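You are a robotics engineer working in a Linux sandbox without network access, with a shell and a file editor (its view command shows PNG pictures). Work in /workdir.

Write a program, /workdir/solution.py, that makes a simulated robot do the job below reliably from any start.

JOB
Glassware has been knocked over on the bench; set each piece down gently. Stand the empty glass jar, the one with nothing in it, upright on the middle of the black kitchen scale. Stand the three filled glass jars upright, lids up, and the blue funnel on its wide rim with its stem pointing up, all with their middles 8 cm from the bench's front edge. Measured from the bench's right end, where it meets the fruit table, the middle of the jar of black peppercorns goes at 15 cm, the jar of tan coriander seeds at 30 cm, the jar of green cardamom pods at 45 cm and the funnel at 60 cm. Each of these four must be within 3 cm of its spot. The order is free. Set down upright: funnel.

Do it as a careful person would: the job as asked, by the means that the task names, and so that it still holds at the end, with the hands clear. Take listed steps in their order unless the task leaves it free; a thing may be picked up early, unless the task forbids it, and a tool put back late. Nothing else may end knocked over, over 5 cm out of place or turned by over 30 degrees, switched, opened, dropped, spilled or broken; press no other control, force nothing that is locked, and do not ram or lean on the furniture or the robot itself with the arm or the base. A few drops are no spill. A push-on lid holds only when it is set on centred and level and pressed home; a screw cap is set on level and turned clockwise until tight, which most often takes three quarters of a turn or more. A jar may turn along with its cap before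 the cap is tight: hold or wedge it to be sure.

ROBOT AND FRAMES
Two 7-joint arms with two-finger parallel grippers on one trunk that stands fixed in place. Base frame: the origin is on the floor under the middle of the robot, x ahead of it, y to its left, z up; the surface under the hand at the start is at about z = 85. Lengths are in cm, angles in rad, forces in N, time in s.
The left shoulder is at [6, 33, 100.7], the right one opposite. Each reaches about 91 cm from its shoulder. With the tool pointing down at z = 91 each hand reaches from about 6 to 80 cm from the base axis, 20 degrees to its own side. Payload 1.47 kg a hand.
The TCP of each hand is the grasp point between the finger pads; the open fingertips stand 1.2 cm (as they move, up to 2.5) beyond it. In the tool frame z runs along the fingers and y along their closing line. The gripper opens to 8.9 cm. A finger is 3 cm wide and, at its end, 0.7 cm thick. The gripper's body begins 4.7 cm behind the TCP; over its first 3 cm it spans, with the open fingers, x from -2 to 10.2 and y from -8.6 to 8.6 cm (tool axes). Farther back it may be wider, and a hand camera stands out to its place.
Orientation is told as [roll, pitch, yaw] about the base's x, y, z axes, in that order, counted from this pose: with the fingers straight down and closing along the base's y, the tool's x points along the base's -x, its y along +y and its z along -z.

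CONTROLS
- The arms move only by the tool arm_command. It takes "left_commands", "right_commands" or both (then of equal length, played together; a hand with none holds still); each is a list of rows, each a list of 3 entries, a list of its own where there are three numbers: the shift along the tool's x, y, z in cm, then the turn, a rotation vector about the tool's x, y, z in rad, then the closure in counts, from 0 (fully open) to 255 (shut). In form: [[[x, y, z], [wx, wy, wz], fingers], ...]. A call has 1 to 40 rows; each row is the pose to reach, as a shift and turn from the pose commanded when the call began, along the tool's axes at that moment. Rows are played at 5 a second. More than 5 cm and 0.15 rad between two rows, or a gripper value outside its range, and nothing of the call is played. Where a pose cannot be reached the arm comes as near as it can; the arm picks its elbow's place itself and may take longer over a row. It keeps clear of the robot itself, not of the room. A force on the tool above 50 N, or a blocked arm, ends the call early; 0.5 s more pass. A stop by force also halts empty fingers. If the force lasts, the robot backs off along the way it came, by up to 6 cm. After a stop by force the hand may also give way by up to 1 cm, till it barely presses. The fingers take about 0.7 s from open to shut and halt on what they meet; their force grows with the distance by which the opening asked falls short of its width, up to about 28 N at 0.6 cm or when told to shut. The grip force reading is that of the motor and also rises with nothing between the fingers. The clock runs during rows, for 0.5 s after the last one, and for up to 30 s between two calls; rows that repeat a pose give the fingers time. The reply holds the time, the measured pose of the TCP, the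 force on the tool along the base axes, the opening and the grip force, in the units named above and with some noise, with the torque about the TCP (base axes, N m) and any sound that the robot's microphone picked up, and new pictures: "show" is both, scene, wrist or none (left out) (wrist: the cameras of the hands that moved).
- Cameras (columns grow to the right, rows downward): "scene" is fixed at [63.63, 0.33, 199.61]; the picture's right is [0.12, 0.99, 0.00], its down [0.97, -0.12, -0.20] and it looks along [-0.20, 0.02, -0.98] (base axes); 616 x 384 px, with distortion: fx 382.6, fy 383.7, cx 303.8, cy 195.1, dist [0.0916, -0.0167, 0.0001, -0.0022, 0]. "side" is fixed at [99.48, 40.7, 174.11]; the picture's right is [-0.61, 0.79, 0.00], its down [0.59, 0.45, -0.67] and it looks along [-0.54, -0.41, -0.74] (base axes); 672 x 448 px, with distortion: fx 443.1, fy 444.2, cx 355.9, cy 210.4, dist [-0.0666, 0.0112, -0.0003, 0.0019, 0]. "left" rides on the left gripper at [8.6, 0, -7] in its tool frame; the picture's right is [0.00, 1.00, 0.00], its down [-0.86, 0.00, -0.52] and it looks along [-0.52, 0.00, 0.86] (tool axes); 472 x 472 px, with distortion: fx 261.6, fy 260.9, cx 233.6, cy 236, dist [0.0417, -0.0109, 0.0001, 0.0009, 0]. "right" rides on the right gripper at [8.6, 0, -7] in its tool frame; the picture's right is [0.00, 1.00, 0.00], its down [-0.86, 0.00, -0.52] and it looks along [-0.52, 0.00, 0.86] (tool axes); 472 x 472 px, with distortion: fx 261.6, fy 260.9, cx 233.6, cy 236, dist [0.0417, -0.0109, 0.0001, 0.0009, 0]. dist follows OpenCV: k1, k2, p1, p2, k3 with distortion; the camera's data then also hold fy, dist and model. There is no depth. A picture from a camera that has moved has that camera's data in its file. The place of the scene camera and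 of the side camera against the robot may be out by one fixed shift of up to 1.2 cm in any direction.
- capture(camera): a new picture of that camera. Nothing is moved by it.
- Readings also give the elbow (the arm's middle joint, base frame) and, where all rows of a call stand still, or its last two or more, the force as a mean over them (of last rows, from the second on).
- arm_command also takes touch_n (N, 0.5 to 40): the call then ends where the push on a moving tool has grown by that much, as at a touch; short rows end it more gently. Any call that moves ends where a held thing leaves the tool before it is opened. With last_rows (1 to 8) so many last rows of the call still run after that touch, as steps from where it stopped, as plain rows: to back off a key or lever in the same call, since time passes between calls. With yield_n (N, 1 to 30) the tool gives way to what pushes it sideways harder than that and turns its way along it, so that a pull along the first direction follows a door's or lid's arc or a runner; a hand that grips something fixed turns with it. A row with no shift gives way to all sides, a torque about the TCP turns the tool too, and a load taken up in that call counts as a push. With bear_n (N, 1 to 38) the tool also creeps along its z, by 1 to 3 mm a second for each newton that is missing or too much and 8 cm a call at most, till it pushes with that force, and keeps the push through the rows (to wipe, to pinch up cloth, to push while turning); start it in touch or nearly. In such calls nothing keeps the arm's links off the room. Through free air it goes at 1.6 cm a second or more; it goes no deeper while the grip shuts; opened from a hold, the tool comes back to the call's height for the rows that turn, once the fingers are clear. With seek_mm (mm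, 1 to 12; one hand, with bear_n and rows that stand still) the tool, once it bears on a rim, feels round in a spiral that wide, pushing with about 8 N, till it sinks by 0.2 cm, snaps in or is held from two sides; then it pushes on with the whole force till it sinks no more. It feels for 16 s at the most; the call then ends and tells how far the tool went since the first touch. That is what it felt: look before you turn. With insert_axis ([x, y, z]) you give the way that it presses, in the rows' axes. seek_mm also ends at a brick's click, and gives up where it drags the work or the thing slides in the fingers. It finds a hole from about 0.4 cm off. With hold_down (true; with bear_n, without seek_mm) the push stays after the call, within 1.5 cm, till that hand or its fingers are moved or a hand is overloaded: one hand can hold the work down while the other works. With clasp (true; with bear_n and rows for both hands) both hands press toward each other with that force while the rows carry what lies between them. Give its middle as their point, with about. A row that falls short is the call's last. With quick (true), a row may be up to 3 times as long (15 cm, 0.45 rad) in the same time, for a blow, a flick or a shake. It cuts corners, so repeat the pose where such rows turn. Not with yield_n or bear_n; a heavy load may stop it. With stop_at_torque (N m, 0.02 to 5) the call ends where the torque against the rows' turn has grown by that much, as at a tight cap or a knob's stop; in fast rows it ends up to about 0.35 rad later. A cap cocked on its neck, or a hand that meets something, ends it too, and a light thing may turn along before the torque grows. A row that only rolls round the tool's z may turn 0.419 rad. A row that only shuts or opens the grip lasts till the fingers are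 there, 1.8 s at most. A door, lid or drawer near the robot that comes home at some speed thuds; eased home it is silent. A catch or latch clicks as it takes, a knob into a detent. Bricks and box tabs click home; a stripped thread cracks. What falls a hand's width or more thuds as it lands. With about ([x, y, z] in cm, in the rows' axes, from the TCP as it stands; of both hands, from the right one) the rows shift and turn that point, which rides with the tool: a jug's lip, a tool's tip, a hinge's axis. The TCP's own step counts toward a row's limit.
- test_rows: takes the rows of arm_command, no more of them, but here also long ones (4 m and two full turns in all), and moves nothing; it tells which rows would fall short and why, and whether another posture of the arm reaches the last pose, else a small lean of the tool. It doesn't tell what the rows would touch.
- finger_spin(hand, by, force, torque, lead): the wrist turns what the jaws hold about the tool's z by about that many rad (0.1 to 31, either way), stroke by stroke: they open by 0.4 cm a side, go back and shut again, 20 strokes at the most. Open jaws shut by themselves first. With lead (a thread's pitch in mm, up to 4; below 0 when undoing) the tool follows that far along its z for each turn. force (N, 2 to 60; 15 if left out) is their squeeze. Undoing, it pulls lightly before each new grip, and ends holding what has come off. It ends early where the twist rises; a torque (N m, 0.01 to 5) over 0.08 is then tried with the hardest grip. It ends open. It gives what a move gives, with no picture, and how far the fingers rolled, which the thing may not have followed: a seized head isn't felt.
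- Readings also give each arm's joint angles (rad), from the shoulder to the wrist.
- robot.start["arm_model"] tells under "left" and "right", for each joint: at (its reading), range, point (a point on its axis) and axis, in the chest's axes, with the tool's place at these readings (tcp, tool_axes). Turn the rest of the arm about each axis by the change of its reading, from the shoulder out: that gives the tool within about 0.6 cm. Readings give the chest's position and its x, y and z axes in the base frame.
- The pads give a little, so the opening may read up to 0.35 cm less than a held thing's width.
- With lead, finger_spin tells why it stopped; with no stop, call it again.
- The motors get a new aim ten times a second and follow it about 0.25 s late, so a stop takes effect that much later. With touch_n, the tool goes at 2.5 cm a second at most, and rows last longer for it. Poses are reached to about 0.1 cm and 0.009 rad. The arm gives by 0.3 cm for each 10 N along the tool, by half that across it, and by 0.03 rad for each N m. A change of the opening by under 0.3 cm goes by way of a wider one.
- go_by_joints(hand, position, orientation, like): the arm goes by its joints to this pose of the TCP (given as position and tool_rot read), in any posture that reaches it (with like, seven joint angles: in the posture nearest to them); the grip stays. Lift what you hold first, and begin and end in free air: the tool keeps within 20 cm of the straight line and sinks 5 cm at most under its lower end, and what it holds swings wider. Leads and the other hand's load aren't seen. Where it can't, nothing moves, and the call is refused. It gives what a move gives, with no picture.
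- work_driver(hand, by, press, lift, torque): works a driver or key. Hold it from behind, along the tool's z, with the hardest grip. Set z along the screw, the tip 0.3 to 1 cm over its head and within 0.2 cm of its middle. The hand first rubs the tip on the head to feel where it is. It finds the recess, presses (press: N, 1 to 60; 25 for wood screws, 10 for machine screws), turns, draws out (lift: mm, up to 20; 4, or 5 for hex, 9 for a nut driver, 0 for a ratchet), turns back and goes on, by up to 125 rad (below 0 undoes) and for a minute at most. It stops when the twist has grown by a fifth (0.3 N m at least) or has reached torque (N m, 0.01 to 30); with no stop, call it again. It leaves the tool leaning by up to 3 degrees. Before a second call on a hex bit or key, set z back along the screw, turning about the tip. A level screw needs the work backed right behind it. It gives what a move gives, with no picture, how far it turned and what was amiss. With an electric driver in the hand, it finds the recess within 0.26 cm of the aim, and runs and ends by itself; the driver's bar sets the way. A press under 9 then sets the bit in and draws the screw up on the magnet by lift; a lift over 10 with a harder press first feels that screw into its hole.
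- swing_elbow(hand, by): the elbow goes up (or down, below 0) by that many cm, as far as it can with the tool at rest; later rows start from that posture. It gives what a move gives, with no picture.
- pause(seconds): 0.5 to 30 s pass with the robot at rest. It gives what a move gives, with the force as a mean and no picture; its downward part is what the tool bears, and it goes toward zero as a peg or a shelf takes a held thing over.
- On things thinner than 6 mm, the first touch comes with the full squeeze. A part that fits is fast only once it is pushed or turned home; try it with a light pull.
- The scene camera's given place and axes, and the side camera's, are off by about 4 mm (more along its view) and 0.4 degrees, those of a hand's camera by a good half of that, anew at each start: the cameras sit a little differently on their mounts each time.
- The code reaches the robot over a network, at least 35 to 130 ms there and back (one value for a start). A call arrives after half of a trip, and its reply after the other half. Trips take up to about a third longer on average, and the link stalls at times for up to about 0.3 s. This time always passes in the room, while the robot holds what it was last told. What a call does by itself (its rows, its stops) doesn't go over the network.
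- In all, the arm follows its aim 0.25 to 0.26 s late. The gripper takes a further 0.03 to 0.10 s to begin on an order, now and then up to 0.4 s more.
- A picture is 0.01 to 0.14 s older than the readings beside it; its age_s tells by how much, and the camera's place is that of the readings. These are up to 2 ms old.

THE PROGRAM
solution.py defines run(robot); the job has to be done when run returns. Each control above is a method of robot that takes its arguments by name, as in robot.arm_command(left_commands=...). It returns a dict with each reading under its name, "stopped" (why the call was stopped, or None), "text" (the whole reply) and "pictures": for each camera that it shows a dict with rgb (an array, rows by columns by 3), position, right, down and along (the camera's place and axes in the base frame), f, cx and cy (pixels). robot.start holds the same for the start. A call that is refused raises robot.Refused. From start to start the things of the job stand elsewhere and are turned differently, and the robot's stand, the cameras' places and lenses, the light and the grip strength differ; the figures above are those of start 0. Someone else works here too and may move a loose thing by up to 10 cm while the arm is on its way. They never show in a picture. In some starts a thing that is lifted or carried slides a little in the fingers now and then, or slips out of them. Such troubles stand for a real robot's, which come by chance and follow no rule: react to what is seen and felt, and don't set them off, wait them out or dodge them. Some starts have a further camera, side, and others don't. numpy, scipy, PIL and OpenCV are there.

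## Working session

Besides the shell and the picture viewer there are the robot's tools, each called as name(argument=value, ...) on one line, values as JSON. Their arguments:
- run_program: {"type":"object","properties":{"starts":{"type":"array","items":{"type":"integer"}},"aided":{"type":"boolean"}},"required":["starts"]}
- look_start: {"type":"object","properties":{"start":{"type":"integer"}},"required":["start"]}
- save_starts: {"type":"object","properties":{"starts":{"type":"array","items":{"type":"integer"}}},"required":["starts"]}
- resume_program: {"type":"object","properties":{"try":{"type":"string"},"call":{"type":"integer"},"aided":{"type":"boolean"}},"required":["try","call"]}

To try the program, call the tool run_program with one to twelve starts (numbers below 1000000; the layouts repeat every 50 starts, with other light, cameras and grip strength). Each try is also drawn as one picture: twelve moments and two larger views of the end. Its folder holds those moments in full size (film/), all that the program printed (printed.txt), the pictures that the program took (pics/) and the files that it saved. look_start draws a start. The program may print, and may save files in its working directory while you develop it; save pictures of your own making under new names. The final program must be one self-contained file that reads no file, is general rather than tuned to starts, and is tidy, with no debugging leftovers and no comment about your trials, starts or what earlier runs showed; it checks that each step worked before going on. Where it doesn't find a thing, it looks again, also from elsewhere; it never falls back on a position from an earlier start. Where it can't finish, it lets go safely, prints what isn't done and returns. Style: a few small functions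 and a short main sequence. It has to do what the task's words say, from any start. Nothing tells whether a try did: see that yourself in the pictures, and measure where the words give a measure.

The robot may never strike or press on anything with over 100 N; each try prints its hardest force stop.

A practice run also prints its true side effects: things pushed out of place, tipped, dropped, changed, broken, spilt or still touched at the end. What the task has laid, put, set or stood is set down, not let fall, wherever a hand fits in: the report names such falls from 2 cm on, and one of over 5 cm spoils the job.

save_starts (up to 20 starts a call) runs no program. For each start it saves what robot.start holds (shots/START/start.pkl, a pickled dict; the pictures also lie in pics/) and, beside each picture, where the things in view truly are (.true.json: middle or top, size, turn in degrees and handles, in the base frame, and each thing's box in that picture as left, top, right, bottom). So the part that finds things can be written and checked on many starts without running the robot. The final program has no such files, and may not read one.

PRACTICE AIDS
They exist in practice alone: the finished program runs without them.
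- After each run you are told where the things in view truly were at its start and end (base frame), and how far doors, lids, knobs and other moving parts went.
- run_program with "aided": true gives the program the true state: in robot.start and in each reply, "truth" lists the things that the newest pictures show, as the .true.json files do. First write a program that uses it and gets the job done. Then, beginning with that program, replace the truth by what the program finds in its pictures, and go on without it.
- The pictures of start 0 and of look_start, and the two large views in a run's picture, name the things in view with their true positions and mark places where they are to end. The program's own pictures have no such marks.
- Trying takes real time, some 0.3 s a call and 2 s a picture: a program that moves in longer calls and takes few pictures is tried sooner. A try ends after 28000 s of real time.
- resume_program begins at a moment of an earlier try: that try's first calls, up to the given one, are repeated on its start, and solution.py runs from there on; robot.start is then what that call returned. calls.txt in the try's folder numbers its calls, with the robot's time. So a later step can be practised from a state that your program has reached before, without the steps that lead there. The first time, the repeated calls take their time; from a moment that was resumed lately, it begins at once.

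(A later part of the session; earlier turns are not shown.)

run_program(starts=[131,207,353,418], aided=false)

```text
start 131: the program ran to its end; ended at 298 s after 121 calls; force stops 0; side effects: none; picture: runs/021_start131/film.png
truly, at the start (base frame, cm): glass spice jar middle [48.1, -3.1, 87.7], turned -90.0 degrees; kitchen scale pan top [35.8, 23.0, 86.8], turned -90.0 degrees; glass spice jar middle [49.1, -18.8, 87.7], turned -90.0 degrees; packing bench top [35.0, 45.0, 85.0], turned -90.0 degrees; glass spice jar middle [57.0, -30.1, 87.7], turned 0.0 degrees; glass spice jar middle [65.5, -32.6, 89.6], turned -117.0 degrees; funnel middle [68.3, 14.4, 87.4], turned -8.0 degrees; lid middle [43.8, -3.1, 87.7], turned -90.0 degrees; cash box lid middle [62.9, -13.0, 91.6], turned to -0.0 degrees (shut 0.0, open 105.0); cash box key middle [54.6, -12.7, 87.6], turned to -90.0 degrees (shut 0.0, open -90.0); lid middle [44.9, -18.8, 87.7], turned -90.0 degrees
truly, at the end (base frame, cm): glass spice jar middle [35.7, 22.9, 91.4], turned -32.0 degrees; kitchen scale pan top [35.8, 23.0, 86.8], turned -90.0 degrees; glass spice jar middle [30.3, -11.4, 89.6], turned -102.0 degrees; packing bench top [35.0, 45.0, 85.0], turned -90.0 degrees; glass spice jar middle [30.1, -26.4, 89.6], turned -130.0 degrees; glass spice jar middle [30.0, -41.3, 89.6], turned -116.0 degrees; funnel middle [29.7, 4.2, 91.2], turned 146.0 degrees; lid middle [30.0, -41.3, 93.9], turned -116.0 degrees; lid middle [30.1, -26.4, 93.9], turned -130.0 degrees; lid middle [35.7, 22.9, 95.7], turned -32.0 degrees; kitchen scale middle [34.0, 23.0, 85.9], turned -90.0 degrees; lid middle [30.3, -11.4, 93.9], turned -102.0 degrees; chickpea tub middle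 [57.0, 50.0, 88.8], turned -90.0 degrees; flour scoop middle [59.0, 37.5, 87.1], turned 0.0 degrees; kitchen scale tare button middle [25.4, 17.5, 86.9], slid to -0.0 (shut 0.0, open 0.2)
truly, parts that move: cash box lid turns from 0 (shut) to 105 (open) degrees: -0 at the start, -0 to -0 on the way, -0 at the end; cash box key turns from 0 (shut) to -90 (open) degrees: -90 at the start, -90 to -90 on the way, -90 at the end; kitchen scale tare button slides from 0 (shut) to 2 (open) mm: -0 at the start, -0 to -0 on the way, -0 at the end
All five pieces are in place.

start 207: the program ran to its end; ended at 309 s after 121 calls; force stops 0; side effects: none; picture: runs/021_start207/film.png
truly, at the start (base frame, cm): glass spice jar middle [48.1, 1.9, 87.7], turned -90.0 degrees; kitchen scale pan top [35.8, 28.0, 86.8], turned -90.0 degrees; glass spice jar middle [49.1, -13.8, 87.7], turned -90.0 degrees; packing bench top [35.0, 50.0, 85.0], turned -90.0 degrees; glass spice jar middle [57.0, -25.2, 87.7], turned 0.0 degrees; glass spice jar middle [69.7, -24.0, 89.6], turned 52.0 degrees; funnel middle [68.3, 19.4, 87.4], turned -8.0 degrees; lid middle [43.9, 1.9, 87.7], turned -90.0 degrees; lid middle [44.9, -13.8, 87.7], turned -90.0 degrees; kitchen scale tare button middle [25.4, 22.5, 86.9], slid to -0.0 (shut 0.0, open 0.2); kitchen scale middle [34.0, 28.0, 85.9], turned -90.0 degrees
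truly, at the end (base frame, cm): glass spice jar middle [35.4, 28.2, 91.4], turned -26.0 degrees; kitchen scale pan top [35.8, 28.0, 86.8], turned -90.0 degrees; glass spice jar middle [30.2, -6.9, 89.6], turned -105.0 degrees; packing bench top [35.0, 50.0, 85.0], turned -90.0 degrees; glass spice jar middle [30.1, -21.9, 89.6], turned -99.0 degrees; glass spice jar middle [30.2, -37.0, 89.6], turned 81.0 degrees; funnel middle [29.1, 8.7, 91.2], turned 146.0 degrees; lid middle [30.2, -37.0, 93.9], turned 81.0 degrees; lid middle [35.4, 28.2, 95.7], turned -26.0 degrees; lid middle [30.1, -21.9, 93.9], turned -99.0 degrees; kitchen scale middle [34.0, 28.0, 85.9], turned -90.0 degrees; kitchen scale tare button middle [25.4, 22.5, 86.9], slid to -0.0 (shut 0.0, open 0.2); flour scoop middle [59.0, 42.5, 87.1], turned 0.0 degrees; chickpea tub middle [57.0, 55.0, 88.8], turned -90.0 degrees; lid middle [30.2, -6.9, 93.9], turned -105.0 degrees; papaya middle [54.7, -68.2, 94.7], turned -172.0 degrees
truly, parts that move: kitchen scale tare button slides from 0 (shut) to 2 (open) mm: -0 at the start, -0 to -0 on the way, -0 at the end; cash box lid turns from 0 (shut) to 105 (open) degrees: -0 at the start, -0 to -0 on the way, -0 at the end; cash box key turns from 0 (shut) to -90 (open) degrees: -90 at the start, -90 to -90 on the way, -90 at the end
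All five pieces are in place.

start 353: the program ran to its end; ended at 353 s after 140 calls; force stops 0; side effects: none; picture: runs/021_start353/film.png
truly, at the start (base frame, cm): glass spice jar middle [48.1, -3.1, 87.7], turned -90.0 degrees; kitchen scale pan top [35.8, 23.0, 86.8], turned -90.0 degrees; glass spice jar middle [49.1, -18.9, 87.7], turned -90.0 degrees; packing bench top [35.0, 45.0, 85.0], turned -90.0 degrees; glass spice jar middle [57.0, -30.2, 87.7], turned 0.0 degrees; glass spice jar middle [68.4, -33.7, 89.6], turned -71.0 degrees; funnel middle [68.3, 14.4, 87.4], turned -8.0 degrees; lid middle [43.8, -3.1, 87.7], turned -90.0 degrees; cash box lid middle [62.9, -13.0, 91.6], turned to -0.0 degrees (shut 0.0, open 105.0); cash box key middle [54.6, -12.7, 87.6], turned to -90.0 degrees (shut 0.0, open -90.0); kitchen scale middle [34.0, 23.0, 85.9], turned -90.0 degrees; lid middle [44.9, -18.8, 87.7], turned -90.0 degrees
truly, at the end (base frame, cm): glass spice jar middle [35.0, 23.5, 91.4], turned -30.0 degrees; kitchen scale pan top [35.8, 23.0, 86.8], turned -90.0 degrees; glass spice jar middle [30.2, -12.0, 89.6], turned -108.0 degrees; packing bench top [35.0, 45.0, 85.0], turned -90.0 degrees; glass spice jar middle [30.3, -26.7, 89.6], turned -103.0 degrees; glass spice jar middle [30.1, -41.9, 89.6], turned -74.0 degrees; funnel middle [29.8, 4.0, 91.2], turned 103.0 degrees; lid middle [30.1, -41.9, 93.9], turned -74.0 degrees; lid middle [30.3, -26.7, 93.9], turned -103.0 degrees; lid middle [35.0, 23.5, 95.7], turned -30.0 degrees; lid middle [30.2, -12.0, 93.9], turned -108.0 degrees; kitchen scale middle [34.0, 23.0, 85.9], turned -90.0 degrees; chickpea tub middle [57.0, 50.0, 88.8], turned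 -90.0 degrees; flour scoop middle [59.0, 37.5, 87.1], turned 0.0 degrees; kitchen scale tare button middle [25.4, 17.5, 86.9], slid to -0.0 (shut 0.0, open 0.2)
truly, parts that move: cash box lid turns from 0 (shut) to 105 (open) degrees: -0 at the start, -0 to -0 on the way, -0 at the end; cash box key turns from 0 (shut) to -90 (open) degrees: -90 at the start, -90 to -90 on the way, -90 at the end; kitchen scale tare button slides from 0 (shut) to 2 (open) mm: -0 at the start, -0 to -0 on the way, -0 at the end
Looking again, as the left hand did not arrive: stopped in row 15 (left hand): the held thing left the tool; the commanded pose is now the measured one
All five pieces are in place.

start 418: the program ran to its end; ended at 299 s after 121 calls; force stops 0; side effects: none; picture: runs/021_start418/film.png
truly, at the start (base frame, cm): glass spice jar middle [48.1, 11.9, 87.7], turned -90.0 degrees; kitchen scale pan top [35.8, 38.0, 86.8], turned -90.0 degrees; glass spice jar middle [49.1, -3.9, 87.7], turned -90.0 degrees; packing bench top [35.0, 60.0, 85.0], turned -90.0 degrees; glass spice jar middle [57.0, -15.2, 87.7], turned 0.0 degrees; glass spice jar middle [68.2, -14.5, 89.6], turned 154.0 degrees; funnel middle [68.3, 29.4, 87.4], turned -8.0 degrees; lid middle [43.9, 11.9, 87.7], turned -90.0 degrees; lid middle [44.9, -3.8, 87.7], turned -90.0 degrees; kitchen scale tare button middle [25.4, 32.5, 86.9], slid to -0.0 (shut 0.0, open 0.2); lid middle [57.0, -19.4, 87.7], turned 0.0 degrees; kitchen scale middle [34.0, 38.0, 85.9], turned -90.0 degrees; lid middle [68.2, -14.5, 93.9], turned 154.0 degrees
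truly, at the end (base frame, cm): glass spice jar middle [35.2, 37.8, 91.4], turned -31.0 degrees; kitchen scale pan top [35.8, 38.0, 86.8], turned -90.0 degrees; glass spice jar middle [30.3, 3.1, 89.6], turned -108.0 degrees; packing bench top [35.0, 60.0, 85.0], turned -90.0 degrees; glass spice jar middle [30.1, -11.5, 89.6], turned -69.0 degrees; glass spice jar middle [30.2, -27.0, 89.6], turned -176.0 degrees; funnel middle [29.4, 18.7, 91.2], turned 147.0 degrees; lid middle [35.2, 37.8, 95.7], turned -31.0 degrees; lid middle [30.2, -27.0, 93.9], turned -176.0 degrees; kitchen scale middle [34.0, 38.0, 85.9], turned -90.0 degrees; kitchen scale tare button middle [25.4, 32.5, 86.9], slid to -0.0 (shut 0.0, open 0.2); papaya middle [54.7, -58.2, 94.7], turned -172.0 degrees; lid middle [30.1, -11.5, 93.9], turned -69.0 degrees; papaya middle [38.4, -59.5, 86.1], turned 89.0 degrees; papaya middle [30.3, -60.3, 84.5], turned -90.0 degrees; flour scoop middle [59.0, 52.5, 87.1], turned 0.0 degrees
truly, parts that move: kitchen scale tare button slides from 0 (shut) to 2 (open) mm: -0 at the start, -0 to -0 on the way, -0 at the end; cash box lid turns from 0 (shut) to 105 (open) degrees: -0 at the start, -0 to -0 on the way, -0 at the end; cash box key turns from 0 (shut) to -90 (open) degrees: -90 at the start, -90 to -90 on the way, -90 at the end
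All five pieces are in place.
```

```bash
cd /workdir && md5sum solution.py && wc -l solution.py && python3 -m py_compile solution.py && ls -d runs/020_* runs/021_* && for d in runs/020_* runs/021_*; do echo "== $d"; ls $d | tr '\n' ' '; echo; tail -n 12 $d/printed.txt 2>/dev/null; done
```

```text
b78deee0a68b938c0ad4328aaa0e32f3  solution.py
992 solution.py
runs/020_start42
runs/020_start43
runs/020_start44
runs/020_start45
runs/020_start46
runs/020_start47
runs/020_start48
runs/020_start49
runs/021_start131
runs/021_start207
runs/021_start353
runs/021_start418
== runs/020_start42
calls.txt film film.png pics printed.txt solution.py 
All five pieces are in place.
== runs/020_start43
calls.txt film film.png pics printed.txt solution.py 
All five pieces are in place.
== runs/020_start44
calls.txt film film.png pics printed.txt solution.py 
All five pieces are in place.
== runs/020_start45
calls.txt film film.png pics printed.txt solution.py 
Looking again, as the cardamom jar has slipped
Looking again, as the right hand did not arrive: stopped in row 3 (right hand): the held thing left the tool; the commanded pose is now the measured one
Looking again, as the left hand did not arrive: stopped in row 5 (left hand): the held thing left the tool; the commanded pose is now the measured one
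Looking again, as the left hand did not arrive: stopped in row 12 (left hand): the held thing left the tool; the commanded pose is now the measured one
All five pieces are in place.
== runs/020_start46
calls.txt film film.png pics printed.txt solution.py 
All five pieces are in place.
== runs/020_start47
calls.txt film film.png pics printed.txt solution.py 
All five pieces are in place.
== runs/020_start48
calls.txt film film.png pics printed.txt solution.py 
Looking again, as the left hand did not arrive: stopped in row 3 (left hand): the held thing left the tool; the commanded pose is now the measured one
All five pieces are in place.
== runs/020_start49
calls.txt film film.png pics printed.txt solution.py 
Looking again, as the left hand did not arrive: stopped in row 10 (left hand): the held thing left the tool; the commanded pose is now the measured one
All five pieces are in place.
== runs/021_start131
calls.txt film film.png pics printed.txt solution.py 
All five pieces are in place.
== runs/021_start207
calls.txt film film.png pics printed.txt solution.py 
All five pieces are in place.
== runs/021_start353
calls.txt film film.png pics printed.txt solution.py 
Looking again, as the left hand did not arrive: stopped in row 15 (left hand): the held thing left the tool; the commanded pose is now the measured one
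All five pieces are in place.
== runs/021_start418
calls.txt film film.png pics printed.txt solution.py 
All five pieces are in place.
```

View /workdir/runs/020_start45/film.png

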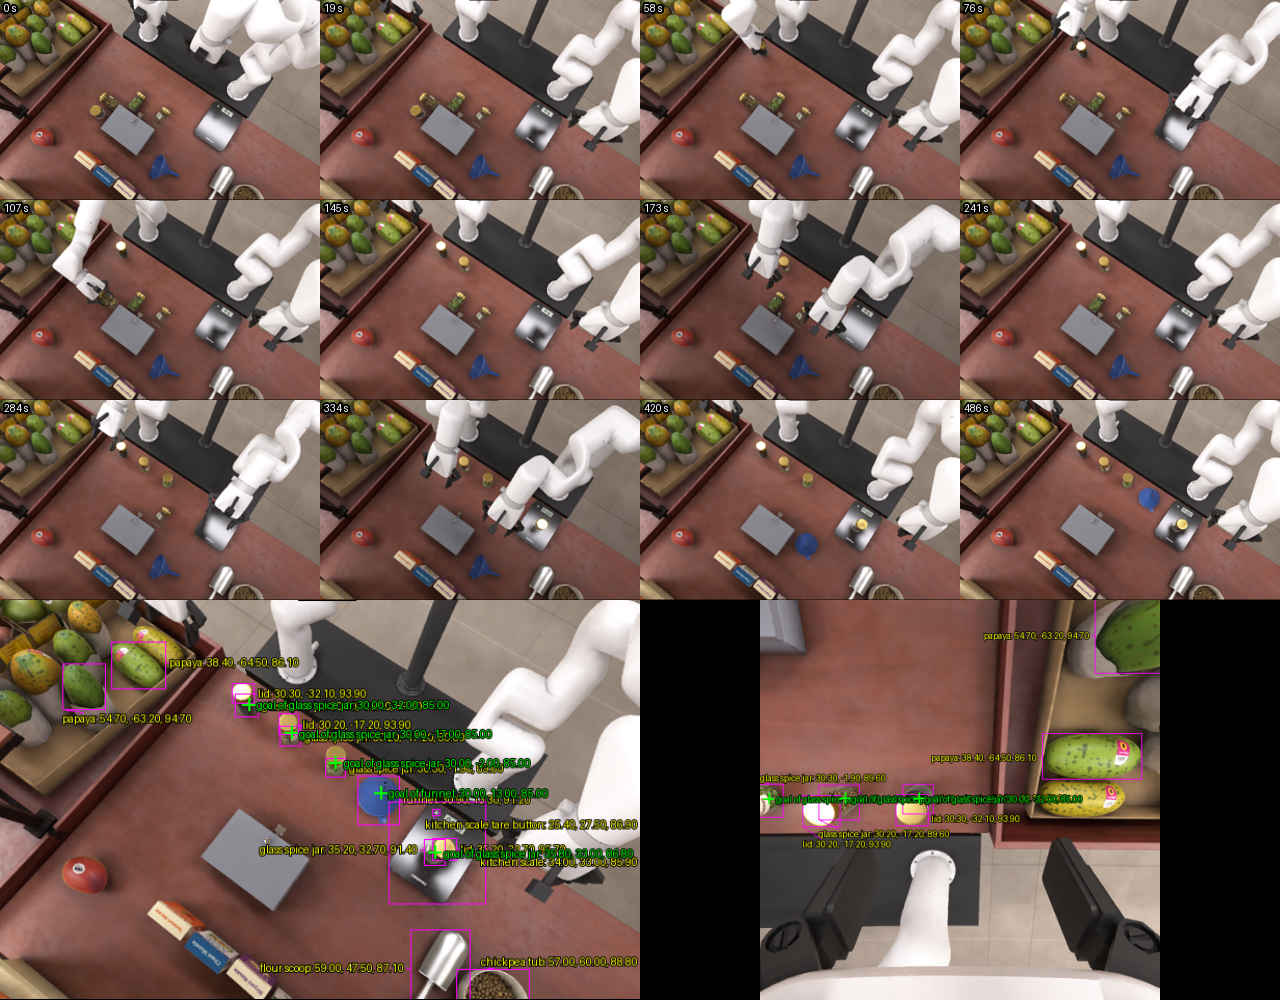

